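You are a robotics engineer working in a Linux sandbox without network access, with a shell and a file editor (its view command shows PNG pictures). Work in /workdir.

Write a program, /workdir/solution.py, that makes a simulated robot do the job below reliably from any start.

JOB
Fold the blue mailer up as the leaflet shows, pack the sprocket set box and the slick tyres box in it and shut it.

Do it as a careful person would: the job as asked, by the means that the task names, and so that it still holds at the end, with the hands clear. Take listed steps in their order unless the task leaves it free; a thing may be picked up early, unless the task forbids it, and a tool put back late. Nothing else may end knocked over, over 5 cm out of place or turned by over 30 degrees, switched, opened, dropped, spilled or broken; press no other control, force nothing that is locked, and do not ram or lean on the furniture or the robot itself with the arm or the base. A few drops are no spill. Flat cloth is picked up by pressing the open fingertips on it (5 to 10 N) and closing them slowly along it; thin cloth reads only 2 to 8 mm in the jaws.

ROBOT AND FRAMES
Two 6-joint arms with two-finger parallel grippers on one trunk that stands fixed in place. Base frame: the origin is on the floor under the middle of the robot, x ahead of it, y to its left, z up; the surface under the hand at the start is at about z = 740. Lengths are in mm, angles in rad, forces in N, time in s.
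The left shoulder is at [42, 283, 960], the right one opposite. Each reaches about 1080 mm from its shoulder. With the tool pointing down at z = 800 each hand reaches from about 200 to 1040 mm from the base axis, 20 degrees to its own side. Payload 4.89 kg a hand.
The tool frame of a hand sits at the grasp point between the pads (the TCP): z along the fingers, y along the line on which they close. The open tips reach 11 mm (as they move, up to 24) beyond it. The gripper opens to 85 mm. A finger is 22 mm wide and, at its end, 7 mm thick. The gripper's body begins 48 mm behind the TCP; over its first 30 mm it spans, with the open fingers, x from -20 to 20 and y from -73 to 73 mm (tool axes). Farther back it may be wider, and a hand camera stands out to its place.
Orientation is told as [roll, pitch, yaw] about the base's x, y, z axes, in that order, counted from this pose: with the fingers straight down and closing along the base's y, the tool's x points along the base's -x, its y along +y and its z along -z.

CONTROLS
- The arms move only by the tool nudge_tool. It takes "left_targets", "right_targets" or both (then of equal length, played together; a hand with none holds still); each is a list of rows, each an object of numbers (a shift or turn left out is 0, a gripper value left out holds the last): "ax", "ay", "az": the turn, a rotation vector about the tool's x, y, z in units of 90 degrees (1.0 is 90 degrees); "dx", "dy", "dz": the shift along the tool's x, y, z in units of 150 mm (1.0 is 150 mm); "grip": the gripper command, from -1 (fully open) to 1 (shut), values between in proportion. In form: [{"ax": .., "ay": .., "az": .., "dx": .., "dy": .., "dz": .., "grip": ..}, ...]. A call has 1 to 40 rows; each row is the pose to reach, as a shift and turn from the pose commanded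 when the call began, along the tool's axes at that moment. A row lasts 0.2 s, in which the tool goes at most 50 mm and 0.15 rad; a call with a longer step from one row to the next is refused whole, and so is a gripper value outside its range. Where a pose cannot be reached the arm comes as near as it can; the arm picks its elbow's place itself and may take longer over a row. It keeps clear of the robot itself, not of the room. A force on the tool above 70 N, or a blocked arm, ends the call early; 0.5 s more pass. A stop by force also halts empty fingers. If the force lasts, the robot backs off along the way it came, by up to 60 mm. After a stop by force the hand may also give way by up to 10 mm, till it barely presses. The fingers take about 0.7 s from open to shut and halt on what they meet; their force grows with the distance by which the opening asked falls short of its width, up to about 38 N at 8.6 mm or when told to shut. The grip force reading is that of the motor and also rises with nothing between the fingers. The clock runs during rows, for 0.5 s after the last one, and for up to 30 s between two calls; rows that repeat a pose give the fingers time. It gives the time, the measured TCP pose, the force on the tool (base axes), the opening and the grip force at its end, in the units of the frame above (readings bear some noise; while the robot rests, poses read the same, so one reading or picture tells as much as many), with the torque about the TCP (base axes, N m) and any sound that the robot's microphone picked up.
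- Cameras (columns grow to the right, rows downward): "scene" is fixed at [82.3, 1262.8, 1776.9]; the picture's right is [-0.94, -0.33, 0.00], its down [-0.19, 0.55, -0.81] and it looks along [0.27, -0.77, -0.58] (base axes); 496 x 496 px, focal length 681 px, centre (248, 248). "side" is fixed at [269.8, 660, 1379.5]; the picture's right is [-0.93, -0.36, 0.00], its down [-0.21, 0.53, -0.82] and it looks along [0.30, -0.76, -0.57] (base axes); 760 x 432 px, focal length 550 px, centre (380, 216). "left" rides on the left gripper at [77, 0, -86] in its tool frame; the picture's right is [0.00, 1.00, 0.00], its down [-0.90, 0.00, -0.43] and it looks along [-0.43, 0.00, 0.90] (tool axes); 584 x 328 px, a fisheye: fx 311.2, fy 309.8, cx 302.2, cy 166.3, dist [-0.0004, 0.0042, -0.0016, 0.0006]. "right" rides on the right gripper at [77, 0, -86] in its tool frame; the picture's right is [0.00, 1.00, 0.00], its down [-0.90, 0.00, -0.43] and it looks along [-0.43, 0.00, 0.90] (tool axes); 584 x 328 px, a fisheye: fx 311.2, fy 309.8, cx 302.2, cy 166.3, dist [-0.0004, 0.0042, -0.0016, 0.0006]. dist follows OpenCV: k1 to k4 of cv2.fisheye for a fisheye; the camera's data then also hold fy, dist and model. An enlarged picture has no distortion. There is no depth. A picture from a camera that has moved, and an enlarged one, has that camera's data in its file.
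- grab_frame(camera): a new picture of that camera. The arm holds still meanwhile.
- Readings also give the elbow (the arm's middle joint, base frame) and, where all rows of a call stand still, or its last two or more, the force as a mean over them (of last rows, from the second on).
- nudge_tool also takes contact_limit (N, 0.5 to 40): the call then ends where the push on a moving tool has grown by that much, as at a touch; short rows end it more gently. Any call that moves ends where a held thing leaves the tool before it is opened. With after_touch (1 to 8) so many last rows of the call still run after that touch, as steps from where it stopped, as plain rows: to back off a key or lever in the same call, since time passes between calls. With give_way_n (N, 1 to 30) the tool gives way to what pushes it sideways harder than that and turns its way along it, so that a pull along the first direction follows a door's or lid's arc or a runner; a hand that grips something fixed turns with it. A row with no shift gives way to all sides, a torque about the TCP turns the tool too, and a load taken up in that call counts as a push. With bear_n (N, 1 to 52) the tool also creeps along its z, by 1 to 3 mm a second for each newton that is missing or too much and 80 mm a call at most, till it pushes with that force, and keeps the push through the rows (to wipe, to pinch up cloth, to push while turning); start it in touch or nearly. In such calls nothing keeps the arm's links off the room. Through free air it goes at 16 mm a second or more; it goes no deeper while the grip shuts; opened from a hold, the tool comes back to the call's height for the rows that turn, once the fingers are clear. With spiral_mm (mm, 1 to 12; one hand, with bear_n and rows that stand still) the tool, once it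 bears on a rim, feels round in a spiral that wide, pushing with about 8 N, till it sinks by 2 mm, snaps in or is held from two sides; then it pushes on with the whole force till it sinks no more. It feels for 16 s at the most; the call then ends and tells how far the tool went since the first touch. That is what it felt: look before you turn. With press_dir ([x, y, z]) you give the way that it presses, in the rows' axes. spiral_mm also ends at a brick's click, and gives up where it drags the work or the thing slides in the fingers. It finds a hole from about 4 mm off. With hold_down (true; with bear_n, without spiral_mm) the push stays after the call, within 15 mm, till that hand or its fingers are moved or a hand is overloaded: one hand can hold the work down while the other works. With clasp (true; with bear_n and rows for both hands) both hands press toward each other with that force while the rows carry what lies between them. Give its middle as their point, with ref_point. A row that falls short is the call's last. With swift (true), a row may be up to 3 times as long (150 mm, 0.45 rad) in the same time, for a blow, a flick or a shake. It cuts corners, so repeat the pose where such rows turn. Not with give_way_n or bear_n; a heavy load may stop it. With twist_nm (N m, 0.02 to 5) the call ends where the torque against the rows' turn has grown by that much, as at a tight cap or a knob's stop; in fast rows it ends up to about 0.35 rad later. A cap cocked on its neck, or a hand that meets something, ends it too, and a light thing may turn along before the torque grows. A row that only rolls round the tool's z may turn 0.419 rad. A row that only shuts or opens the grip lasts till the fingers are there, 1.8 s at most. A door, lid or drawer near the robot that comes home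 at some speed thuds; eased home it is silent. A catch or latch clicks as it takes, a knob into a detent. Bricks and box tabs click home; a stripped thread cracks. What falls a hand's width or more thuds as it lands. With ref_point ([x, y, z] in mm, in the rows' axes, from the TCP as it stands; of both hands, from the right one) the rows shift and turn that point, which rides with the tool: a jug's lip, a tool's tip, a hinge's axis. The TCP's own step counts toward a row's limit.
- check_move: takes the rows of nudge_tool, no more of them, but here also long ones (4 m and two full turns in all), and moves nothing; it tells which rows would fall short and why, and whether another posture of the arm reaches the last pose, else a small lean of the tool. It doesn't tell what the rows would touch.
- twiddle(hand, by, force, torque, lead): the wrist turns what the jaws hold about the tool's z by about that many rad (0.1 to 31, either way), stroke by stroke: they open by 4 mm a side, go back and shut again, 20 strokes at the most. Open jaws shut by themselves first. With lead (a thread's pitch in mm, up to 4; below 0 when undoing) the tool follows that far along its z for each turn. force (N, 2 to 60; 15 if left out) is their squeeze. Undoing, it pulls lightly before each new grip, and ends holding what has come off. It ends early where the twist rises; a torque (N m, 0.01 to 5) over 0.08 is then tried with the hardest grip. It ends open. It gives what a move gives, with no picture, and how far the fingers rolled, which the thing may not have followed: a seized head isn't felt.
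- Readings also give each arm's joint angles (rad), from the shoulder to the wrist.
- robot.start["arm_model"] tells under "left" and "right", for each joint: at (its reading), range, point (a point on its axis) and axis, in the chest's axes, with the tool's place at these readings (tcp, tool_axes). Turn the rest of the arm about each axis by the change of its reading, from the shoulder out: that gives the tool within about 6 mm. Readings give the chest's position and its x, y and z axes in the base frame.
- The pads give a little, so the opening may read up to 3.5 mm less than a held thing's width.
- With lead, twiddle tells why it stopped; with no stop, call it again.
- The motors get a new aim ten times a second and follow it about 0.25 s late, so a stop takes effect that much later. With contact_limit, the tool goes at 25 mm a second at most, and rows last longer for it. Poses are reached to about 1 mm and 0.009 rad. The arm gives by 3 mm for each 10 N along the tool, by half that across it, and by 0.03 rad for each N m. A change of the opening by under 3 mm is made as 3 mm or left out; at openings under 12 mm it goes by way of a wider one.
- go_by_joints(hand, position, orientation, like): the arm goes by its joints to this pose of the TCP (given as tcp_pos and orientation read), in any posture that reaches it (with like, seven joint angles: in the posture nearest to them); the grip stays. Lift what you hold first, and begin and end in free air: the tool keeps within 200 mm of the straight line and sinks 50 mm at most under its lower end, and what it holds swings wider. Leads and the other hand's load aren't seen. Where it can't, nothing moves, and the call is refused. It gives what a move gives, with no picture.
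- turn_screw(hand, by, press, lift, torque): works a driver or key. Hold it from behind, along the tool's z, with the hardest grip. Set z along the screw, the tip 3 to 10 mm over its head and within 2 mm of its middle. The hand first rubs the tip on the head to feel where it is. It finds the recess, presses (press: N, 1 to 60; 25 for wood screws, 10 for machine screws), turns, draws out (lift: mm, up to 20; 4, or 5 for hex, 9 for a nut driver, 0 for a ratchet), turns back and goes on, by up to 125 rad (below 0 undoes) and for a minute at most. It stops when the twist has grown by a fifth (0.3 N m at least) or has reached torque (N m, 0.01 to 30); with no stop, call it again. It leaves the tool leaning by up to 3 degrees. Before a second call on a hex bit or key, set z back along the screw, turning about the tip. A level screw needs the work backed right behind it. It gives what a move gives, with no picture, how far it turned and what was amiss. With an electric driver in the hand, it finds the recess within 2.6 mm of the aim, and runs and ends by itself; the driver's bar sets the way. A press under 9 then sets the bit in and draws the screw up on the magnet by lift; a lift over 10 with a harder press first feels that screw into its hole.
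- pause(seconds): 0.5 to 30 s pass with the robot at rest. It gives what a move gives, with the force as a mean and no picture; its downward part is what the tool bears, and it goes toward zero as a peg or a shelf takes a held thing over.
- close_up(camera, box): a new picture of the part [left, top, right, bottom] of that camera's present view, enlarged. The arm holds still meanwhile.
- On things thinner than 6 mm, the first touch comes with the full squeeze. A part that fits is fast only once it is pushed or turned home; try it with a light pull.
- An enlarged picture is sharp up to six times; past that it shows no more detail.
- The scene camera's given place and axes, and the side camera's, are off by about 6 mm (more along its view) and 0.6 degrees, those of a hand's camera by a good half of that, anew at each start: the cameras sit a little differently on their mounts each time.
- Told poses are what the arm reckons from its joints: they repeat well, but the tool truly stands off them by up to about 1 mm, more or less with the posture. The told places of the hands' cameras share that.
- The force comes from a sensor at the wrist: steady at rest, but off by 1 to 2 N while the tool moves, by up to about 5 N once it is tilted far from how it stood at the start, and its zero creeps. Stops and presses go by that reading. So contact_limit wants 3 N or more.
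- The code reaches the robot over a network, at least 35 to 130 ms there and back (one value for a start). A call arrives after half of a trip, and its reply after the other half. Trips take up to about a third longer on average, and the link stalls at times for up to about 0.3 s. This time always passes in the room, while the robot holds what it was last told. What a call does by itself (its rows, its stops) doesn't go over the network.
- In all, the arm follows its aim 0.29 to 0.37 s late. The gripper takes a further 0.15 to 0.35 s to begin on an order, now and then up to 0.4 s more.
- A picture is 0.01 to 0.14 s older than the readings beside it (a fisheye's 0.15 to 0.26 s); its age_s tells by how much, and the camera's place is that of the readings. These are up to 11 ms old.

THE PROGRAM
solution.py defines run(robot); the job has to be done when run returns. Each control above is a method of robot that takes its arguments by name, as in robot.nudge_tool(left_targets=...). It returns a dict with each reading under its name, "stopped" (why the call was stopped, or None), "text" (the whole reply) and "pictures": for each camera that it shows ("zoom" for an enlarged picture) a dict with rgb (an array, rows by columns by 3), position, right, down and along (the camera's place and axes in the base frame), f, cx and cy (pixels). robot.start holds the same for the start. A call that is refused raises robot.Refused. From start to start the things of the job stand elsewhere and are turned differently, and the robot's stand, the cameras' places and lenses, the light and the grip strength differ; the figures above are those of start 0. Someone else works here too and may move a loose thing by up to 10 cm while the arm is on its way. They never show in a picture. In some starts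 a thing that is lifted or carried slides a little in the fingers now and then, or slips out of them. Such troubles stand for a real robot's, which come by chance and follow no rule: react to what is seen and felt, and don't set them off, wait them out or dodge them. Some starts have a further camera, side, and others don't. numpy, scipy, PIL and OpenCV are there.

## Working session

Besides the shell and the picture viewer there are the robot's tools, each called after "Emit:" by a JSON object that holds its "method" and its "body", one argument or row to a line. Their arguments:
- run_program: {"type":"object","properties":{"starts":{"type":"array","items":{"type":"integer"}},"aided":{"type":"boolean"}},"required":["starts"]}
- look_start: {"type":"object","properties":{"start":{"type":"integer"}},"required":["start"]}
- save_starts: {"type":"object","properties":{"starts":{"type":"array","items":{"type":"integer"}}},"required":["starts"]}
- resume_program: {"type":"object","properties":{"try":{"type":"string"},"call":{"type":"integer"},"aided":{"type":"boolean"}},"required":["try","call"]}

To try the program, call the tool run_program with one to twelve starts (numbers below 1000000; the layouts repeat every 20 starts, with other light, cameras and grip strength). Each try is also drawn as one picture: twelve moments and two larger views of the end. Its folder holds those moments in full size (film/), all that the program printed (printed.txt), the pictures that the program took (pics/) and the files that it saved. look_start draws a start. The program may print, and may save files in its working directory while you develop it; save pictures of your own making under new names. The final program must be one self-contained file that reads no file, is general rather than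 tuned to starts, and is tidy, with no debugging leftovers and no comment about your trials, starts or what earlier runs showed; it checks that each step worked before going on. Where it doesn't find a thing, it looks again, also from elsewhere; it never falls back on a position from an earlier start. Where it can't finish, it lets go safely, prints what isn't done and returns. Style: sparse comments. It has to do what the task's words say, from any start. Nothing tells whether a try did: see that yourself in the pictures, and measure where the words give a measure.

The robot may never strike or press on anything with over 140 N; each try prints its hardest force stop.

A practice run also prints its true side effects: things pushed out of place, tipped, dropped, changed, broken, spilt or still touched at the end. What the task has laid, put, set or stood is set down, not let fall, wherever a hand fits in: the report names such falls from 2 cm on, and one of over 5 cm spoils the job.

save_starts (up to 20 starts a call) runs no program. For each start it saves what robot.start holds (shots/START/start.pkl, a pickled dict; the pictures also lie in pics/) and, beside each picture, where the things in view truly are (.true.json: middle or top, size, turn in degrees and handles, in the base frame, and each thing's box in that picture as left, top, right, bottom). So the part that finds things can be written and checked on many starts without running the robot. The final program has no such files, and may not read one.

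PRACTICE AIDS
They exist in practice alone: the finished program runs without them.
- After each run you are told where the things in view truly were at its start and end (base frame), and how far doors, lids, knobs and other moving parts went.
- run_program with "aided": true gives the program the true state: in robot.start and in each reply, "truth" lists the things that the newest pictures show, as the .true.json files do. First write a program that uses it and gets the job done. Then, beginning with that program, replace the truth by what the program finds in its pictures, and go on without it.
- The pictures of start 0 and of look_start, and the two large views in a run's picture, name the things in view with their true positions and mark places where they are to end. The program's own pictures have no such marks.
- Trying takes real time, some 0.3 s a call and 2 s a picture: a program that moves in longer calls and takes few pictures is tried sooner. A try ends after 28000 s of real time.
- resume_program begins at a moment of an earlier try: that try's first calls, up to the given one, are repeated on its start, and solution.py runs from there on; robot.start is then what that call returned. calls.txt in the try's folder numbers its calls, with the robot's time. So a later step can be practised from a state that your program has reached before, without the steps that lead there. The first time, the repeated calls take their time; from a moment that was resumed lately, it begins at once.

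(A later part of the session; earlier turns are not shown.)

```bash
cd /workdir && cat dev/c_fold.py && cat dev/e5.py
```

```text
def hand(s):
    """The hand on side s of the mailer: 1 is the right, -1 the left."""
    return HANDS[s > 0]


def lean(s, tilt):
    return aim(90 - 90 * s, tilt)


def astride(s, tilt):
    """Leaning to side s with the jaws closing along v and the camera above."""
    return aim(90 - 90 * s, tilt, -s * U)


def on_panel(hinge, out, angle, radius, R, gap=0, clear=0):
    """Way point with a fingertip on the outer face of a panel that is raised by angle."""
    c, s = cs(angle)
    n = out * s - W * c
    return hinge + (out * c + W * s) * radius + n * (1.5 + clear) + corner(R, n, gap), R, grip(gap)


def holding_side(a):
    """The side to which a hand leans most easily, as the blank lies."""
    turned = a.pose[2] + 90
    if abs(turned) > 75:
        return -int(np.sign(turned))
    return min((-1, 1), key=lambda s: abs(np.linalg.norm((a.origin + a.axes[:, 0] * 255 * s)[:2] - (60, -420 * s)) - 500))


def front_wall(a, s):
    hold, h, R = hand(s), hand(-s), lean(s, 0)
    leaning = aim(90 - 90 * s, 48, V if abs(a.pose[2] + 90) > 90 else -V)

    def at(angle, radius, u=52, sink=0):
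        c, t = cs(angle)
        return vec(s * u, -62.5 - radius * c - 1.5 * t, floor + 1.5 + radius * t - 1.5 * c - sink), R
    a.go(h, (vec(-s * 60, -150, 260), R, 1))
    a.move({hold: [(vec(s * 70, 28, 130), leaning, 1), (vec(s * 62, 28, 40),)], h: [(vec(0, -150, 140),), (vec(s * 52, -135, 40),)]})
    a.press(hold, (s * 62, 28), leaning)
    floor = a.touch_down(h, (s * 52, -133), R) + .3
    a.go(h, at(0, 67), at(0, 67), step=6)
    a.go(h, (None,), dwell=1.6, bear_n=13, press_dir=list(V @ R))
    rep(a, 'bear', h, hold)
    radius = -62.5 - a.aimed(h)[0][1] if not FAKE else 56
    a.go(h, *[at(d, radius - d * .02) for d in (1, 3, 6, 12, 24, 36, 48)], step=4, dwell=3)
    rep(a, 'a48', h)
    a.go(h, at(48, 74), at(26, 76, 45), at(24, 74, 40, 12), step=15)
    rep(a, 'off', h); need(a, 'front wall', 18)
    a.go(h, at(27, 62.5, 40, 12), at(45, 62.5, 35, 13), at(65, 62.5, 28, 14), at(90, 62.5, 15, 14), at(115, 52, -5), at(140, 53, -20), step=11)
    a.go(h, at(152, 53, -20, 4.5), step=4, dwell=5.4)
    rep(a, 'over', h, hold)
    a.go(h, at(140, 53, -20), at(115, 52, -20), at(90, 50, -20), at(65, 57, -20), (vec(-s * 20, -110, 110),), step=30)
    rep(a, 'rel')
    a.lift_off(hold, 110)
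    a.go(h, (vec(-s * 130, -110, 170),))


def carry(a, h, tilt, lift, pose=None):
    """Way point that tips the pinched blank about its front crease, lifts it and takes it to a pose."""
    tip, R = a.aimed(h)
    pose = a.pose if pose is None else pose
    foot, tip_up, turn = vec(0, -51.5, 0), rot(U, tilt), rot(W, pose[2] - a.pose[2])
    shift = (vec(pose[0], pose[1], TABLE_Z) - a.origin) @ a.axes
    return turn @ (tip_up @ (tip - foot) + foot) + shift + W * lift, turn @ tip_up @ R


def park(a, s):
    a.go(hand(s), (vec(s * 300, 60, 200), lean(s, 15)))


def pinch_front(a, s, u, R):
    """Closes the jaws, which stand astride the front wall, with one fingertip on the base."""
    h = hand(s)
    a.touch_down(h, (s * u, -52), R, 24, 3)
    a.go(h, (a.aimed(h)[0] + vec(0, .5, .5), None, 1), dwell=1)
    rep(a, 'pinch', h)


def bear_down(a, h):
    a.go(h, (a.aimed(h)[0] - W * 2.5,))


def take_front(a, s):
    h, R = hand(s), aim(90 - 90 * s, 20, s * U)
    a.go(h, (vec(s * 110, -70, 130), lean(s, 20), grip(34)), (vec(s * 45, -58, 100), R), (vec(s * 28, -57, 80),), (vec(s * 20, -56, 40),))
    pinch_front(a, s, 20, R)
    bear_down(a, h)


def leave_front(a, s):
    h = hand(s)
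    tip, R = a.aimed(h)
    a.go(h, (tip + W * 3.5,), (None, None, grip(28)), dwell=.6)
    a.go(h, (tip + vec(0, -4, 10),), (tip + vec(0, -4, 95),), (vec(s * 190, -60, 120), lean(s, 20)))


def lid_hold(s, wall, lid=0):
    """Pose of the hand that pinches the lid from side s."""
    crease = vec(0, 51.5, 1.5) + rot(U, wall) @ V * 63
    turn = rot(U, wall + lid - 90)
    return crease + turn @ vec(s * 54, 0, 57.5), turn @ astride(s, 50)


def take_lid(a, s):
    h = hand(s)
    tip, R = lid_hold(s, 87)
    a.go(h, (tip + vec(s * 150, -20, 60), lean(s, 35), -1), (tip + vec(s * 85, 28, 60), R), (tip + vec(0, 28, 0),)); rep(a, 'astride', h)
    a.go(h, (tip + V * 8, None, grip(16)), step=6, dwell=.4)
    a.go(h, (tip, None, 1), step=4, dwell=1); rep(a, 'lid', h)
    bear_down(a, h); rep(a, 'borne', h)


def leave_lid(a, s):
    h = hand(s)
    tip = a.aimed(h)[0]
    a.go(h, (tip + W * 2.5,), (tip + vec(0, 10, 2.5), None, grip(70)), dwell=.6)
    a.go(h, (tip + vec(s * 90, 10, 60),), (tip + vec(s * 160, -20, 60), lean(s, 30)))


def square_up(a, s, goal, lift):
    """The hand on side -s takes the blank to the goal by its front wall and keeps hold of it."""
    h, start = hand(-s), a.pose
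    a.set_frame(goal)
    park(a, s)
    a.set_frame(start)
    R, tilt = astride(-s, 0), min(26, lift / 3)
    a.go(h, (vec(0, -58, 125), aim(0, 0, s * U - V)), (vec(0, -58, 85), R, grip(34)), (vec(0, -56, 40),))
    pinch_front(a, -s, 0, R)
    way = [carry(a, h, 8, 15)] + [carry(a, h, tilt, lift, start + (goal - start) * f) for f in (0, .25, .5, .75, 1)]
    a.go(h, *way, carry(a, h, 8, 15, goal), carry(a, h, 0, 0, goal), step=22, turn=.1, carrying=True)
    a.set_frame(goal); rep(a, 'down', h)


def crease_back(a, s):
    """Tips the base up while the back wall is held flat, so that the lid stands off the table."""
    h, hold, hinge = hand(-s), hand(s), vec(0, 51.5, 1.5)
    tip, R = a.aimed(h)
    foot = vec(0, tip[1], 1.5)

    def at(angle):
        turn = rot(U, -angle * .42)
        return hinge + rot(U, -angle) @ (foot - hinge) + turn @ (tip - foot), turn @ R
    leaning = aim(90 - s * 80, 42, -s * U)
    a.go(hold, (vec(s * 150, 95, 120), leaning, 1), (vec(s * 62, 90, 40),)); rep(a, 'near', hold)
    a.press(hold, (s * 58, 89), leaning, newton=32)
    a.go(h, *map(at, range(8, 65, 8)), step=15, dwell=4.6, carrying=True); rep(a, 'tipped', *HANDS)
    a.go(h, *map(at, (56, 48, 40, 34)), step=20, carrying=True)
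    a.lift_off(hold, 40)
    a.go(hold, (vec(s * 170, 110, 110),), (vec(s * 220, 200, 80), aim(90 - s * 82, 50))); rep(a, 'free', *HANDS)
    a.go(h, *map(at, (24, 16, 8, 0)), step=20, carrying=True); rep(a, 'flat', *HANDS)


def back_wall(a, s):
    h, hold = hand(s), hand(-s)

    def at(angle, radius, u, az, tilt, clear=0):
        return on_panel(vec(s * u, 51.5, 1.5), V, angle, radius, aim(90 - s * (90 - az), tilt), clear=clear)
    a.go(h, (vec(s * 110, 226, 15),), (vec(s * 56, 226, 15),), at(31, 178, 53, 6, 57, 7), step=25); rep(a, 'under', *HANDS)
    leave_front(a, -s); rep(a, 'left', *HANDS); need(a, 'back wall', 14)
    R = astride(-s, 45)
    a.go(hold, (vec(-s * 155, 0, 50), R, grip(76)))
    a.press(hold, (-s * 148, 0), R, 76, 36); rep(a, 'held', hold); need(a, 'back wall', 14)
    a.go(h, at(40, 175, 55, 10, 62, 6), at(52, 165, 60, 22, 68, 2), step=22)
    rep(a, 'a52', *HANDS); need(a, 'back wall', 35)
    a.go(h, at(57, 130, 66, 25, 68), at(64, 100, 66, 28, 66), at(76, 85, 64, 30, 60), at(90, 76, 62, 28, 54), step=18)
    rep(a, 'a90', *HANDS)
    a.go(h, at(108, 66, 58, 20, 46), at(125, 58, 55, 8, 40), at(153, 54, 52, 0, 36), step=10)
    a.pause(5)
    rep(a, 'over', *HANDS)
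    a.go(h, at(125, 58, 55, 8, 40), at(105, 66, 58, 20, 46), at(86, 76, 64, 28, 54), at(68, 80, 70, 30, 62),
         (vec(s * 150, 105, 90), aim(90 - s * 75, 55)), (vec(s * 210, 60, 110), lean(s, 45)), step=25)
    rep(a, 'rel')
    a.lift_off(hold, 90); rep(a, 'off')


def ear(a, s, k, wall, over=160):
    """Folds in the ear on side s of the front (k = -1) or back (k = 1) wall."""
    h = hand(s)
    R, z = (lean(s, 53), 21) if k > 0 else (lean(s, 20), 33)
    cw, sw = cs(wall)
    inward = vec(0, -k * sw, cw)

    def at(angle):
        c, t = cs(angle)
        n = s * U * t - inward * c
        p = vec(s * 80, k * (51.5 + z * cw), 0) + (s * U * c + inward * t) * 34 + n * 1.5 + corner(R, n)
        return (vec(p[0], p[1], z),)
    v = at(-50)[0][1]
    a.go(h, (vec(s * 160, v, 60), R, 1), (vec(s * 140, v, z + 4),), at(-50), step=35)
    a.go(h, *map(at, (-25, 0, 25, 50, 75, 100, 125, 145, over)), step=12, dwell=4.4)
    rep(a, 'ear', *HANDS); need(a, hand(s) + (' back ear' if k > 0 else ' front ear'), 120)
    a.go(h, at(130), at(100), at(75), (vec(s * 112, k * 12, z + 2),), (vec(s * 160, k * 12, 50),), step=25)
    rep(a, 'rel')


def outer_wall(a, s):
    """The holding hand tips the blank, so that the hand on side s gets under its side wall."""
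    h, hold, out = hand(s), hand(-s), s * U
    rest = a.aimed(hold)
    pivot, tip_up = -out * 213, rot(V, -s * 8)

    def at(angle, tilt, spin):
        c, t = cs(spin)
        return on_panel(vec(s * 83.2, 0, 1.5), out, angle, 108, aim(90 - s * 85, tilt, -V * t - out * c))
    R = at(0, 55, 0)[1]
    a.move({hold: [(tip_up @ (rest[0] - pivot) + pivot + W * 3, tip_up @ rest[1])], h: [(vec(s * 250, 0, 70), R, 1)]}, step=25, carrying=True)
    rep(a, 'tip', hold)
    a.go(h, (vec(s * 240, 0, 14),), (vec(s * 196, 0, 14),), step=20); rep(a, 'in', h)
    tip, upright = lid_hold(-s, 88.5, -5)
    a.go(hold, rest, (tip - W * 2.5, upright), step=8, turn=.05, carrying=True); rep(a, 'down', *HANDS)
    a.go(h, at(18, 55, 0), at(32, 55, 0), at(45, 48, 0), step=16); rep(a, 'a45', *HANDS)
    a.go(h, at(60, 36, 25), at(75, 22, 60), at(92, 8, 90), step=16); rep(a, 'a92', *HANDS); need(a, hand(s) + ' outer wall', 75)


def roll(a, s):
    h = hand(s)

    def over(inner, outer, z):
        gap = outer - inner
        return vec(s * (inner + outer) / 2, 0, z - short(gap)), lean(s, 0), grip(gap)
    a.go(h, over(94, 94, 112), over(90, 150, 112), step=8)
    a.go(h, over(70, 130, 112), over(52, 112, 98), step=10, dwell=1); rep(a, 'r45', h)
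    a.go(h, over(41, 101, 84), over(36, 96, 66), step=8, dwell=1); rep(a, 'r90', h)
    a.go(h, over(35, 94, 56), over(37, 86.5, 46), over(40, 86, 30), step=7, dwell=2); rep(a, 'down', h)
    a.go(h, over(48, 86, 22), over(57, 86, 18), over(66, 86, 16), over(71, 85.5, 16), step=3); rep(a, 'g14', h)
    p = over(75, 85, 16)[0]
    a.go(h, (p, None, 1), dwell=.6); rep(a, 'shut', h)
    a.go(h, (p, None, grip(26)), dwell=.6); rep(a, 'open', h)
    a.go(h, (p + W * 65,), (vec(s * 78, 0, 80), None, 1), step=25); rep(a, 'away', h)
    a.touch_down(h, (s * 78, 0), lean(s, 0), top=66); rep(a, 'top', h)
    a.go(h, (None,), dwell=2, bear_n=22); rep(a, 'seat', h)
    a.go(h, (a.at(h) + W * 30,)); rep(a, 'off', h); snap(a)
def run(robot):
    a = Arms(Proxy(robot)); tframe(a)
    try:
        front_wall(a, holding_side(a)); tframe(a)
        s = -1 if a.pose[2] > -90 else 1
        square_up(a, s, vec(a.pose[0] - (25 if a.pose[0] > 450 else 0), -s * 40, -90), 40 if abs(a.pose[2] + 90) < 45 else 110)
        crease_back(a, s); back_wall(a, s); take_front(a, -s); need(a, 'back wall', 60)
        ear(a, s, -1, 90); ear(a, s, 1, 75); need(a, ('left', 'right')[s > 0] + ' back ear', 60)
        leave_front(a, -s); take_front(a, s)
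        ear(a, -s, -1, 90); ear(a, -s, 1, 75)
        leave_front(a, s); rep(a, 'ears'); take_lid(a, s); snap(a)
        outer_wall(a, -s); roll(a, -s); need(a, ('left', 'right')[s < 0] + ' outer wall', 80); park(a, -s)
        leave_lid(a, s); rep(a, 'free'); take_lid(a, -s)
        outer_wall(a, s); roll(a, s); park(a, s)
        leave_lid(a, -s); rep(a, 'end')
    except Trouble as e: print('Trouble', e)
```

```bash
cd /workdir && cat dev/z_dbg.py && cat dev/mk.sh dev/rs.sh dev/last.sh dev/hist.py dev/sheet.py && ls runs/030_start13 runs/030_start13/film | head -50
```

```text
import time, builtins
np.set_printoptions(precision=1, suppress=True, linewidth=200)
LOG = open('log.txt', 'w'); T0 = time.time(); TRUTH = {}; NC = [0]
QUIET = [False]
def print(*a):
    if QUIET[0]: return
    LOG.write(' '.join(str(x) for x in a) + '\n'); LOG.flush()
def upd(r):
    for t in r.get('truth', []) or []: TRUTH[t['name'].replace('blue mailer ', '')] = t
_call = Arms.call
def call(self, name, **k):
    r = _call(self, name, **k); upd(r); NC[0] += 1
    x = [l for l in r['text'].split('\n') if not l.startswith(('stops so far', 'time_s', 'left_', 'right_', 'chest', 'left joints', 'right joints')) and 'as much as was asked' not in l and l.strip()]
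    if x and name not in ('close_up', 'grab_frame'): print('   !', NC[0], str(x)[:230])
    return r
Arms.call = call
def ang():
    ks = ['front wall', 'back wall', 'lid', 'tuck flap'] + [a + ' ' + b for a in ('left', 'right') for b in ('front ear', 'back ear', 'outer wall', 'wall top', 'inner wall', 'lid wing')]
    ab = lambda k: ''.join(w[0] for w in k.split()).upper(); o = []
    for k in ks:
        if k in TRUTH and abs(TRUTH[k]['now'] - LAST.get(k, 0)) > .9: o.append(f"{ab(k)}{TRUTH[k]['now']:.0f}"); LAST[k] = TRUTH[k]['now']
    return ' '.join(o)
LAST = {}
def rep(a, tag, *hs):
    m = TRUTH.get('blue mailer'); t = f"{tag} #{NC[0]} t{a.read['time_s']:.0f}"
    for h in hs: t += f" {h[0].upper()}{a.at(h)} F{a.force(h)}" + (f" g{a.gap(h):.1f}" if a.gap(h) > 1 else '')
    if m: t += f" M{((np.array(m['centre']) - a.origin) @ a.axes).round().astype(int)} {m['yaw'] - a.pose[2]:.0f} {m['tilt']} | " + ang()
    print(' '.join(t.replace('[ ', '[').replace('[ ', '[').split()))
def tframe(a):
    m = TRUTH['blue mailer']; a.set_frame((*m['centre'][:2], (m['yaw'] + 270) % 360 - 270))
def need(a, k, lo):
    m = TRUTH['blue mailer']
    if np.linalg.norm((np.array(m['centre']) - a.origin)[:2]) > 12: rep(a, 'FAIL'); raise Trouble('moved')
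    if k in TRUTH and TRUTH[k]['now'] < lo: rep(a, 'FAIL'); raise Trouble(k)
CAMS = {}
def snap(a, cam='side', c=(0, 0, 60), size=380):
    if cam not in CAMS: CAMS[cam] = a.robot.start.get('pictures', {}).get(cam) or a.call('grab_frame', camera=cam)['pictures'][cam]
    d = CAMS[cam]; q = a.origin + a.axes @ vec(*c) - d['position']; z = q @ d['along']
    x = q @ d['right'] / z * d['f'] + d['cx']; y = q @ d['down'] / z * d['f'] + d['cy']; r = size / 2 / z * d['f']
    H, Wd = d['rgb'].shape[:2]; r = min(r, H / 2); x = np.clip(x, r, Wd - r); y = np.clip(y, r, H - r)
    return a.call('close_up', camera=cam, box=[int(x - r), int(y - r), int(x + r), int(y + r)])
def state(*a, **k): pass
FAKE = None

import pickle
RESUME = None
class Proxy:
    def __init__(s, robot):
        s.r, s.old, s.n = robot, [], 0
        if RESUME:
            with open(f'/workdir/runs/{RESUME[0]}/replies.pkl', 'rb') as f: s.old = [pickle.load(f) for _ in range(RESUME[1] + 1)]
        s.start = s.old[0] if s.old else robot.start; s.Refused = robot.Refused
        s.f = open('replies.pkl', 'wb'); pickle.dump(s.start, s.f); upd(s.start)
    def __getattr__(s, name):
        def f(**k):
            s.n += 1; QUIET[0] = s.n < len(s.old) - 1
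            r = s.old[s.n] if s.n < len(s.old) else getattr(s.r, name)(**k)
            pickle.dump(r, s.f); s.f.flush()
            return r
        return f
#!/bin/bash
cd /workdir; cat "$@" > solution.py; python3 -m py_compile solution.py && echo built; date
#!/bin/bash
# dev/rs.sh TRY CALL : make solution.py replay that try's replies up to CALL
cd /workdir; sed -i "s/^RESUME = .*/RESUME = ('$1', $2)/" solution.py; grep -n '^RESUME' solution.py
#!/bin/bash
date; d=$(ls -d /workdir/runs/* | tail -1); echo $d; cat $d/log.txt
import pickle,sys,glob,numpy as np
f=open(glob.glob(f'/workdir/runs/{sys.argv[1]}*')[0]+'/replies.pkl','rb'); R=[]
while True:
    try: R.append(pickle.load(f))
    except EOFError: break
a,b=map(int,sys.argv[2].split(':')); ks=sys.argv[3].split(',')
ab=lambda k:''.join(w[0] for w in k.replace('blue mailer ','').split()).upper()
for n in range(a,min(b,len(R))):
    T={ab(t['name']):t for t in R[n].get('truth',[]) if 'now' in t}
    print(n,R[n].get('time_s'),' '.join(f"{k}{T[k]['now']}" for k in ks if k in T), '|', [l for l in R[n]['text'].split('\n') if 'sound' in l or 'click' in l or 'heard' in l])
import sys,glob,cv2,numpy as np,os
d=sorted(glob.glob('/workdir/runs/*'))[-1] if len(sys.argv)<2 or sys.argv[1]=='-' else glob.glob('/workdir/runs/'+sys.argv[1]+'*')[0]
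f=[x for x in sorted(glob.glob(d+'/pics/*.png')) if not os.path.basename(x).startswith('000_')]
if len(sys.argv)>2: f=eval('f['+sys.argv[2]+']')
S=int(sys.argv[3]) if len(sys.argv)>3 else 480
C=max(1,min(len(f),1920//S))
ims=[]
for x in f:
    im=cv2.imread(x); k=S/max(im.shape[:2]); im=cv2.resize(im,None,fx=k,fy=k,interpolation=cv2.INTER_AREA)
    im=(255*(im/255.)**0.75).astype(np.uint8)
    o=np.zeros((S,S,3),np.uint8); o[:im.shape[0],:im.shape[1]]=im[:S,:S]; cv2.putText(o,os.path.basename(x)[:-4],(4,16),0,.55,(0,255,255),2); ims.append(o)
while len(ims)%C: ims.append(ims[0]*0)
cv2.imwrite('/workdir/tmp/sheet.png',np.vstack([np.hstack(ims[i:i+C]) for i in range(0,len(ims),C)])); print(d,len(f))
runs/030_start13:
calls.txt
film
film.png
log.txt
pics
printed.txt
replies.pkl
solution.py

runs/030_start13/film:
00_0s.png
01_16s.png
02_36s.png
03_61s.png
04_86s.png
05_105s.png
06_124s.png
07_155s.png
08_186s.png
09_238s.png
10_282s.png
11_324s.png
```

```bash
cd /workdir && cat runs/030_start13/log.txt | cut -c1-210 | head -70; cat dev/fake.py; cat dev/geo.py
```

```text
bear #9 t16 L[52.1 -123.1 0. ] F[0. -12.9 2.1] R[62. 29.7 6.9] F[0.2 -0.5 35.3] M[0 2 1] 0 0 |
a48 #10 t23 L[52. -105.4 43.6] F[-2. -13.3 8.2] M[0 3 1] 0 0 | FW44
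off #11 t25 L[40.6 -130.4 18.8] F[-0.1 0.1 0.7] M[0 3 1] 0 0 | FW20
over #13 t36 L[-18.7 -15. 27.5] F[0.9 -1.3 10.7] R[62.1 30.7 7. ] F[0.2 2.1 35.1] M[-1 4 1] -1 0 | FW150 LFE-40 RFE-40
rel #14 t38 M[-1 4 1] -1 0 | FW87 LFE-18 RFE-18
pinch #21 t54 R[-0.9 -54.1 3.6] F[-0.5 -0.6 -0.9] g2.9 M[1 -3 1] 0 0 | FW90
down #22 t57 R[-0.8 -53.6 3.8] F[-0. -0.6 0.6] g2.9 M[1 -3 2] 0 0 |
near #23 t61 L[-61.4 89.8 40.4] F[0. 0.7 1.4] M[1 -3 2] 0 0 |
tipped #27 t72 L[-57.6 89.9 9.3] F[1.5 -5.3 31.4] R[-0.7 6.3 97. ] F[-0.4 -1. -8.1] g2.9 M[1 27 49] 0 64 | FW52 BW64 LOW1 LLW1
free #30 t79 L[-219.1 197.2 80.1] F[0.6 1. 1.4] R[-0.7 -34.9 62.6] F[0.2 -0.2 -1.2] g2.9 M[1 7 31] 0 34 | FW70 BW33
flat #31 t81 L[-219.2 197. 80.1] F[0.6 0.7 1.5] R[-0.4 -53.4 4.3] F[-0.2 -0.2 -0.6] g2.9 M[1 -3 2] 0 0 | FW90 BW29
under #32 t84 L[-55.5 217.6 78.9] F[0.4 1.2 0.9] R[-0.6 -53.1 4. ] F[0.3 -0.5 0.1] g2.9 M[1 -2 2] 0 0 | BW31
left #34 t90 L[-55.5 217.8 78.9] F[0.4 1.1 0.9] R[189.7 -59.3 119.8] F[0.8 0.5 0.3] g28.0 M[1 -3 1] 0 0 | FW87
held #38 t98 R[140.6 1. 2.1] F[-0.1 -2.3 32.8] g79.5 M[2 -5 2] 0 0 | RWT-1 RIW1
a52 #39 t100 L[-58.6 163.8 120.9] F[0.7 1.5 0.4] R[140.3 1.2 1.9] F[0.3 -2.2 37.1] g80.3 M[2 -5 2] 0 0 | BW48 L4
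a90 #40 t103 L[-57.9 61.5 75.1] F[0.1 2.7 0.5] R[142.3 -0.1 1.6] F[5.1 -4.4 38.1] g80.3 M[5 -12 2] 2 0 | BW82 L-5
over #42 t111 L[-45.1 13.9 33.3] F[-2.2 3.1 7.5] R[142.2 -0. 1.6] F[5. -4.8 37.4] g80.3 M[5 -12 1] 2 0 | BW140 L-8 LBE-8 LOW0 RBE-8
rel #43 t115 M[4 -10 2] 2 0 | BW78 LBE-1 RBE-1
   ! 44 ['stopped in row 4 (right hand): the held thing left the tool; the commanded pose is now the measured one']
off #45 t117 M[3 -8 2] 1 0 |
pinch #49 t129 R[19.9 -51.4 7.4] F[0.7 -0.3 0. ] g2.9 M[4 -1 2] 0 0 | FW90 BW75
ear #52 t141 L[-53.7 -28.9 32.2] F[-0.3 1.4 0.2] R[20.1 -51.7 6.8] F[2.9 -3.6 11.3] g2.9 M[4 -1 2] 0 0 | BW72 L-9 LFE157
rel #53 t144 M[4 -1 1] 0 0 | LFE90
ear #55 t155 L[-47. 31.2 19.9] F[-0.5 0.3 1.2] R[20.2 -51.3 6.7] F[2.4 -1.3 10.7] g3.2 M[5 -1 2] 0 0 | BW67 LBE154
rel #56 t157 M[4 -1 2] 0 0 | LBE88
pinch #62 t174 L[-17.5 -53. 6.8] F[0. 0.5 1.5] g2.9 M[4 -1 2] 0 0 |
ear #65 t186 L[-17.7 -53.2 6.2] F[1.1 0.2 6.4] g2.9 R[55.3 -28.2 33.6] F[1.4 1.3 -0.1] M[4 -2 2] 0 0 | RFE161
rel #66 t188 M[4 -1 2] 1 0 | RFE93
ear #68 t199 L[-17.9 -52.7 5.9] F[-0.4 0.5 7.5] g2.9 R[48.3 32.2 21.8] F[1.9 -0.7 1.5] M[3 -1 2] 1 0 | RBE158
rel #69 t202 M[3 -1 2] 0 0 | RBE91
ears #71 t208 M[4 -1 2] 0 0 | FW88
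astride #72 t213 L[-54.1 85.1 122.4] F[0.3 1.2 1.5] g85.1 M[5 -2 1] 0 0 | L-10
lid #74 t217 L[-53.6 57.5 123.8] F[0.9 1.6 4.9] g2.9 M[6 -11 2] 0 0 | BW78 L9
borne #75 t218 L[-53.6 58.4 123.6] F[0.8 2.1 11.5] g2.9 M[6 -11 2] 0 0 |
tip #77 t221 L[-72.1 57.1 143.5] F[0.5 0.7 0.9] g2.9 M[5 -3 26] 0 9 | BW80 L2 LOW3 LWT1
in #78 t223 R[194.9 -1.5 14.3] F[2.3 0.1 0.8] M[5 -3 26] 0 9 |
down #79 t225 L[-53.9 60.9 124.8] F[0.1 3.2 15.5] g2.9 R[195.2 -1.6 14.5] F[2.6 -0.1 0.2] M[7 -3 3] 0 1 | BW84 L0 ROW12 RWT6 RIW5
a45 #80 t227 L[-53.9 60.8 124.8] F[0.3 3.1 15.9] g2.9 R[167.7 1.7 69.1] F[2.7 0.6 0.3] M[6 -4 3] 0 1 | BW85 ROW41 RWT7 RIW6
a92 #81 t230 L[-53.8 60.8 124.8] F[0.6 2.9 16. ] g3.2 R[88. -1. 109.2] F[0.8 -0.3 -0.6] M[6 -4 3] 0 1 | BW84 ROW90
r45 #83 t235 R[81.3 -0.9 94. ] F[1.9 -1.3 0.5] g60.5 M[6 -4 2] 0 1 | RWT39 RIW14
r90 #84 t238 R[65.1 -1.2 61.7] F[0.3 -1.1 0.1] g60.5 M[6 -4 2] 0 1 | RWT80 RIW11
down #85 t242 R[64.3 -0.7 30.1] F[6.4 -1.3 7.2] g48.0 M[4 -4 1] 0 0 | RWT93 RIW36
g14 #86 t246 R[78.3 -0.5 22. ] F[3.6 -3.6 13.9] g19.2 M[3 -4 1] 0 0 | RFE92 RWT81 RIW87
shut #87 t247 R[82.6 -0.4 21.9] F[11. -2.4 14.1] g9.1 M[3 -4 1] 0 0 | RFE90 RBE90 RWT71 RIW109
open #88 t249 R[82.7 -0.6 22. ] F[-0.3 -0.6 -1. ] g26.4 M[3 -4 2] 0 0 | RWT76 RIW103
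away #89 t252 R[77.6 -0.6 80.6] F[-0.2 -1.2 -1. ] M[3 -4 2] 0 0 |
   ! 91 ['heard: click']
top #91 t254 R[77.6 -1. 67.3] F[-0.9 0. 0.1] M[3 -4 2] 0 0 | L-1 ROW90 RWT83 RIW96
seat #92 t257 R[76. -0.8 63.7] F[0.3 -7.6 23.5] M[3 -3 2] -1 0 | BW86 RWT95 RIW85
off #93 t258 R[77.6 -3.7 91.2] F[-0. -1.2 -0.4] M[4 -2 3] 0 2 | BW88
free #97 t267 M[2 6 1] -1 0 | LOW0 LIW1
astride #98 t271 R[55.1 83.1 119.7] F[1.4 -0.1 1.6] g84.8 M[2 6 1] -1 0 |
lid #100 t275 R[55.6 55.4 119.2] F[1.7 -0. 0.6] g2.9 M[4 -2 2] 0 0 | BW88
borne #101 t276 R[55.5 55.7 119. ] F[1.3 -0.5 5.5] g2.9 M[4 -2 2] 0 0 |
tip #102 t280 R[73.6 55.5 141.1] F[1.5 0.3 0.2] g2.9 M[6 -2 32] 0 8 |
in #103 t282 L[-196.6 2.9 18.1] F[0. 0.7 1.4] M[7 -2 32] 0 8 |
down #104 t284 L[-196.7 2.5 18. ] F[0.1 1.1 1. ] R[55.5 57.7 118.8] F[1.6 1.1 5.6] g2.9 M[4 -2 2] 0 0 | L-5 LOW11 LWT6 LIW5
a45 #105 t286 L[-168.8 4.5 73.3] F[0. 0.4 0.3] R[55.5 57.4 118.9] F[2.2 0.8 5.4] g3.2 M[4 -3 2] 0 0 | LOW38 LWT8 LIW8
a92 #106 t289 L[-89.1 1.6 112.9] F[-1.2 0.7 0.8] R[55.4 57.5 118.8] F[1.4 -0.2 6.6] g2.9 M[4 -3 2] 0 0 | LOW86 LWT5 LIW5
r45 #108 t294 L[-83. 1.8 98.4] F[-0.9 -0.3 2.2] g60.5 M[4 -2 2] 0 0 | LBE90 LOW90 LWT28 LIW14
r90 #109 t297 L[-66.7 2.1 66.4] F[-0.2 0.8 2.6] g60.8 M[4 -3 2] 0 0 | LWT72 LIW12
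down #110 t301 L[-63.5 2. 33.3] F[0.6 1. 3.1] g46.7 M[4 -2 1] 0 0 | FW89 LWT100 LIW31
g14 #111 t303 L[-74.3 3.7 24.2] F[14.5 1.1 6.8] g20.3 M[1 -2 1] -1 0 | LFE89 LOW89 LWT90 LIW75
shut #112 t305 L[-79.3 3.7 25.1] F[5.1 -0.6 10.9] g9.6 M[1 -2 1] -1 0 | LOW90 LWT71 LIW109
open #113 t308 L[-79.1 3.5 25.6] F[0.5 -0.5 0.7] g26.4 M[3 -3 2] 0 1 | LWT79 LIW101
away #114 t310 L[-79.2 1.8 85.3] F[0. 0.1 0. ] M[3 -3 2] 0 1 |
   ! 116 ['heard: click']
top #116 t313 L[-78.9 1.6 66.7] F[0.3 -0.3 1.6] M[3 -3 2] 0 0 | LWT81 LIW98
seat #117 t316 L[-77.7 2.1 65. ] F[-0.2 -5.8 21.9] M[3 -2 2] 0 0 | LWT93 LIW86
off #118 t316 L[-79. 0.5 94. ] F[-0. -0.1 0. ] M[3 -4 3] 0 1 |
"""python3 dev/fake.py starts... : kinematic dry run of solution.py; prints worst margins between rep() calls"""
import sys, json, glob, pickle, builtins, os
sys.path.insert(0, '/workdir/dev')
from geo import *
from multiprocessing import Pool
def truth(i):
    T = {}
    for f in glob.glob(f'/workdir/shots/{i}/pics/*.true.json'):
        d = json.load(open(f)); d = d if isinstance(d, list) else d.get('things', d)
        for t in d: T[t['name']] = t
    return T
D = np.diag([-1., 1., -1.])
class Fake:
    Refused = RuntimeError
    def __init__(s, i):
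        s.start = pickle.load(open(f'/workdir/shots/{i}/start.pkl', 'rb')); s.T = truth(i); s.start['truth'] = [s.T[k] for k in ('blue mailer', 'sprocket set box', 'slick tyres box')]
        s.AM = s.start['arm_model']; s.q = {h: np.array(s.AM[h]['at'], float) for h in ('left', 'right')}; s.t = 0
        s.pose = {h: (np.array(s.start[h + '_tcp_pos'], float), Rot.from_euler('xyz', s.start[h + '_orientation']).as_matrix() @ D) for h in s.q}
        s.g = {h: -1. for h in s.q}; s.worst = {}; s.state = None; s.a = None; s.n = 0
        c = s.T['blue mailer']['centre']
        s.env = {'table': box((c[0] + 300, 0, 730), (500, 900, 10)), 'leaf': np.array([(c[0] + 275 + v, c[1] + u, 740 + z) for u in (-330, 330) for v, z in ((0, 0), (140, 265), (193, 0))]), 'pole': cyl((0, 0, 700), (0, 0, 1500), 30)}
        for k in ('sprocket set box', 'slick tyres box'): s.env[k[:5]] = box(s.T[k]['centre'], np.array(s.T[k]['size']) / 2, rt((0, 0, 1), s.T[k]['yaw']))
    def note(s, k, v, what=''):
        if k not in s.worst or v < s.worst[k][0]: s.worst[k] = (v, what)
    def parts(s, h):
        p, R = s.pose[h]; P = {k: v @ R.T + p for k, v in hand((1 - s.g[h]) * 42.5).items()}; P.update(links(s.AM[h], s.q[h])); return P
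    def check(s, hs):
        P = {h: s.parts(h) for h in s.q}
        for d, k, l in nearest(P['left'], P['right'], 30)[:1]: s.note('LR', d, f'{k}/{l}')
        for h in hs:
            E = s.env
            for d, k, l in nearest({k: v for k, v in P[h].items() if k[:3] != 'pad'}, {'table': E['table']}, 6)[:1]: s.note(h[0] + 'T', d, k)
            for d, k, l in nearest(P[h], {k: v for k, v in E.items() if k != 'table'}, 15)[:1]: s.note(h[0] + 'E', d, f'{k}/{l}')
            if s.state is not None:
                M = {k: v @ s.a.axes.T + s.a.origin for k, v in mailer(**s.state[0]).items() if k not in s.state[1]}
                for d, k, l in nearest({k: v for k, v in P[h].items()}, M, 6, skip=[('pad', x) for x in s.state[2]])[:1]: s.note(h[0] + 'M', d, f'{k}/{l}')
    def reply(s, stop=None):
        r = {'stopped': stop, 'text': '', 'time_s': s.t, 'truth': []}
        for h, (p, R) in s.pose.items():
            r.update({h + '_tcp_pos': p.copy(), h + '_orientation': Rot.from_matrix(R @ D).as_euler('xyz'), h + '_ft_force': [0, 0, 0], h + '_torque': [0, 0, 0], h + '_finger_gap': max((1 - s.g[h]) * 42.5, 0), h + '_finger_force': 0})
        return r
    def pause(s, seconds): s.t += seconds; return s.reply()
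    def nudge_tool(s, left_targets=None, right_targets=None, **o):
        rows = {h: r for h, r in (('left', left_targets), ('right', right_targets)) if r}; p0 = dict(s.pose); n = len(list(rows.values())[0]); stop = None
        assert 1 <= n <= 40 and all(len(r) == n for r in rows.values())
        if 'contact_limit' in o and n > 2: n -= 2; stop = 'as much as was asked'
        for k in range(n):
            moved = []
            for h, r in rows.items():
                r = r[k]; p, R = p0[h]; p = p + R @ A(r['dx'], r['dy'], r['dz']) * 150; R = R @ Rot.from_rotvec(A(r['ax'], r['ay'], r['az']) * np.pi / 2).as_matrix()
                dp, dr = np.linalg.norm(p - s.pose[h][0]), Rot.from_matrix(R.T @ s.pose[h][1]).magnitude()
                if dp > 50 or dr > .15: s.note('ROW', -dp, f'{dr:.2f}')
                if dp + dr > 1e-3 or s.g[h] != r['grip']: moved.append(h)
                q, e = ik(s.AM[h], p, R, s.q[h]); s.q[h] = q; s.pose[h] = p, R; s.g[h] = r['grip']
                rg = np.array(s.AM[h]['range']); mg = np.minimum(q - rg[:, 0], rg[:, 1] - q); mg[2] = 9
                if mg.min() < .25: s.note(h[0] + 'J', round(mg.min(), 2), f'q{mg.argmin()}')
                if e > 1: s.note(h[0] + 'IK', -round(e))
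                if abs(np.sin(q[5])) < .3: s.note(h[0] + 'S', round(abs(np.sin(q[5])), 2))
                if q[3] < .45: s.note(h[0] + 'el', round(q[3], 2))
            s.t += .2
            if moved: s.check(moved)
        s.t += .7
        return s.reply(stop)
def one(i):
    os.chdir('/workdir/tmp'); F = Fake(i); G = {}; exec(open('/workdir/solution.py').read(), G); out = []
    def rep(a, tag, *h):
        F.a = a
        if F.worst: out.append(f'{tag}: ' + ' '.join(f'{k}{v}{"(" + w + ")" if w else ""}' for k, (v, w) in F.worst.items()))
        F.worst = {}
    def state(a, st=None, skip=(), touch=()): F.a = a; F.state = None if st is None else (st, skip, touch)
    tf = G['tframe']; first = [1]
    def tframe(a):
        if first: first.pop(); tf(a)
    G.update(rep=rep, snap=lambda *a, **k: None, need=lambda *a: None, print=lambda *a: out.append(' '.join(map(str, a))), state=state, tframe=tframe, FAKE=F)
    G['run'](F)
    return f'== {i} t{F.t:.0f} ' + '; '.join(out)
if __name__ == '__main__':
    with Pool(min(os.cpu_count(), len(sys.argv) - 1)) as p:
        for o in p.imap(one, [int(x) for x in sys.argv[1:]]): print(o, flush=True)
import numpy as np, cv2, pickle
from scipy.spatial.transform import Rotation as Rot
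A=lambda *a: np.array(a,float)
def rt(axis,deg): a=np.array(axis,float); return Rot.from_rotvec(a/np.linalg.norm(a)*np.radians(deg)).as_matrix()
def box(c,h,R=np.eye(3)): return np.array([np.array(c,float)+R@(np.array(h)*[i,j,k]) for i in(-1,1) for j in(-1,1) for k in(-1,1)])
def cyl(a,b,r,n=12):
    a=np.array(a,float);b=np.array(b,float);d=(b-a)/np.linalg.norm(b-a);e=np.cross(d,[.3,.5,.81]);e/=np.linalg.norm(e);f=np.cross(d,e)
    ring=np.array([r*(np.cos(t)*e+np.sin(t)*f) for t in np.arange(n)*2*np.pi/n]); return np.vstack([a+ring,b+ring])
def slab(yz,hx,r=0):
    o=[(0,0)] if r==0 else [(r*np.cos(t),r*np.sin(t)) for t in np.arange(8)*np.pi/4]
    return np.array([(x,y+a,z+b) for y,z in yz for a,b in o for x in(-hx,hx)])
def hand(gap):
    """convex parts in the tool frame"""
    y=gap/2-5.65; z=np.sqrt(57.5**2-y*y); J=A(13.2+y,-77.5+z); tip=z-33.1; K=J+A(18,-6.5)
    t=0.8*(85.3-gap)/85.3; D=A(30.6+31.5*np.cos(t)+3.76*np.sin(t),-83.5+31.5*np.sin(t)-3.76*np.cos(t))
    P={}
    for s,n in((1,'+'),(-1,'-')):
        m=A(1,s,1)
        P['pad'+n]=slab([(gap/2,tip),(gap/2+7.3,tip),(gap/2,tip-37.5),(gap/2+7.3,tip-37.5)],11)*m
        P['fol'+n]=np.vstack([slab([J,K],13.5,5.5),slab([(gap/2+7.3,tip-30),(gap/2+3,tip-37)],9)])*m
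        P['spr'+n]=slab([J,(13.2,-77.5)],19.5,5.5)*m
        P['cou'+n]=slab([K,D],13,6)*m
        P['drv'+n]=slab([D,(30.6,-83.5)],12,7)*m
    P['palm']=np.vstack([box((0,0,-77),(20,38,8)),cyl((0,0,-90),(0,0,-94),37)])
    P['body']=cyl((0,0,-92),(0,0,-142),38)
    P['ft']=cyl((0,0,-142),(0,0,-190),39)
    P['cam']=box((82,0,-97),(12,12,12),rt((0,1,0),-25.5))
    P['stalk']=cyl((35,0,-119),(75,0,-100),6)
    P['plug']=box((-45,0,-103),(8,14,15))
    return P
def arm(model,q):
    """joint points and tool pose for joint angles q (7)"""
    pts=np.array(model['point'],float); ax=np.array(model['axis'],float); tcp=np.array(model['tcp'],float); T=np.array(model['tool_axes'],float).T
    for i in range(7):
        if i==2: continue
        R=Rot.from_rotvec(ax[i]*(q[i]-model['at'][i])).as_matrix(); o=pts[i].copy()
        pts[i+1:]=(pts[i+1:]-o)@R.T+o; ax[i+1:]=ax[i+1:]@R.T; tcp=R@(tcp-o)+o; T=R@T
    return pts+[0,0,960],ax,tcp+[0,0,960],T
def ik(model,p,R,q):
    q=np.array(q,float)
    for _ in range(60):
        pts,ax,t,T=arm(model,q); e=np.r_[p-t,200*Rot.from_matrix(R@T.T).as_rotvec()]
        if np.abs(e).max()<.05: break
        J=np.array([np.r_[np.cross(ax[i],t-pts[i]),200*ax[i]] for i in range(7)]).T
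        d=J.T@np.linalg.solve(J@J.T+25*np.eye(6),e); q+=d*min(1,.3/np.abs(d).max())
    return q,np.abs(e).max()
def links(model,q):
    p,ax,t,T=arm(model,q); h=-T[:,2]; wc=t+h*242; m=(p[5]-wc)/100; n=(p[4]-p[5])/127
    return {'w3':cyl(wc-h*60,wc+h*58,42),'w2':cyl(wc,p[5]+m*58,42),'w1':cyl(p[5],p[4]+n*55,42),'fore':cyl(p[4],p[3],46),'elbow':cyl(p[3]+n*65,p[3]-n*190,60)}
def poly(pts): return np.array([(u,v,z) for u,v in pts for z in(0,3)],float)
def rect(u0,u1,v0,v1): return [(u0,v0),(u1,v0),(u1,v1),(u0,v1)]
def mailer(**a):
    P={}; I=(np.eye(3),np.zeros(3))
    def hinge(par,piv,axis,deg):
        R=rt(axis,deg); o=A(piv[0],piv[1],1.5); return par[0]@R,par[0]@(o-R@o)+par[1]
    def add(n,T,pts): P[n]=poly(pts)@T[0].T+T[1]
    g=lambda k:a.get(k,0)
    add('base',I,rect(-83,83,-51.5,51.5))
    F=hinge(I,(0,-51.5),(-1,0,0),g('FW')); add('FW',F,rect(-80.5,80.5,-114,-51.5))
    B=hinge(I,(0,51.5),(1,0,0),g('BW')); add('BW',B,rect(-80.5,80.5,51.5,114.5))
    L=hinge(B,(0,114.5),(1,0,0),g('L')); add('L',L,rect(-72,72,114.5,214))
    T=hinge(L,(0,214),(1,0,0),g('TF')); add('TF',T,[(-67,214),(67,214),(67,250),(61,264),(47,270),(-47,270),(-61,264),(-67,250)])
    for s,n in((1,'R'),(-1,'L')):
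        m=lambda pts,k=1:[(s*u,k*v) for u,v in pts]; ax=(0,-s,0)
        ear=[(80,54.5),(123,54.5),(127,59),(127,96),(102,111),(80,112)]
        add(n+'FE',hinge(F,(s*80,0),ax,g(n+'FE')),m(ear,-1)); add(n+'BE',hinge(B,(s*80,0),ax,g(n+'BE')),m(ear))
        add(n+'LW',hinge(L,(s*72,0),ax,g(n+'LW')),m([(72,117),(82,119),(95,126),(110,140),(125,159),(125,188),(72,207)]))
        O=hinge(I,(s*83.2,0),ax,g(n+'OW')); add(n+'OW',O,m(rect(83.2,146.3,-53,53)))
        Tp=hinge(O,(s*146.3,0),ax,g(n+'WT')); add(n+'WT',Tp,m(rect(146.3,153,-49,49)))
        add(n+'IW',hinge(Tp,(s*153,0),ax,g(n+'IW')),m([(153,-49),(213.7,-45.5),(217,-9),(217,9),(213.7,45.5),(153,49)]))
    return P
def dist(a,b,it=40):
    """GJK-like (Frank-Wolfe/Gilbert) distance of two convex point sets; <=0.3 means touching"""
    x=a.mean(0)-b.mean(0); lo=0
    for _ in range(it):
        n=np.linalg.norm(x)
        if n<.2: return 0.
        s=a[np.argmin(a@x)]-b[np.argmax(b@x)]; lo=max(lo,s@x/n)
        if n-lo<.3: break
        d=s-x; x=x+d*np.clip(-(x@d)/(d@d),0,1)
    return lo
def nearest(P,Q,lim=25,skip=()):
    out=[]
    for k,a in P.items():
        for l,b in Q.items():
            if np.max(np.maximum(a.min(0)-b.max(0),b.min(0)-a.max(0)))>lim or (k[:3],l) in skip: continue
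            d=dist(a,b,150)
            if d<lim: out.append((round(d),k,l))
    return sorted(out)
def draw(parts,az,el,c=(0,0,80),s=1.4,size=560):
    from scipy.spatial import ConvexHull
    R=rt((1,0,0),el-90)@rt((0,0,1),-az); im=np.full((size,size,3),235,np.uint8); zb=np.full((size,size),-1e9)
    for v,col in parts:
        q=(v-c)@R.T; H=ConvexHull(q,qhull_options='QJ'); xy=np.c_[size/2+q[:,0]*s,size/2-q[:,1]*s]
        for f,e in zip(H.simplices,H.equations):
            if e[2]<=1e-3: continue
            m=np.zeros((size,size),np.uint8); cv2.fillConvexPoly(m,np.round(xy[f]).astype(np.int32),1); yy,xx=np.nonzero(m)
            z=np.clip(-(e[0]*(xx-size/2)/s+e[1]*(size/2-yy)/s+e[3])/e[2],q[f,2].min(),q[f,2].max()); k=z>zb[yy,xx]; zb[yy[k],xx[k]]=z[k]
            im[yy[k],xx[k]]=np.array(col)*(.45+.55*max(0,e[:3]@A(.35,.5,.79)))
    return im

def placed(tip,R,gap=0):
    o=np.array(tip,float)-R[:,2]*24
    return {k:v@R.T+o for k,v in hand(gap).items()}
TABLE={'table':box((0,0,-10),(600,600,10))}
```

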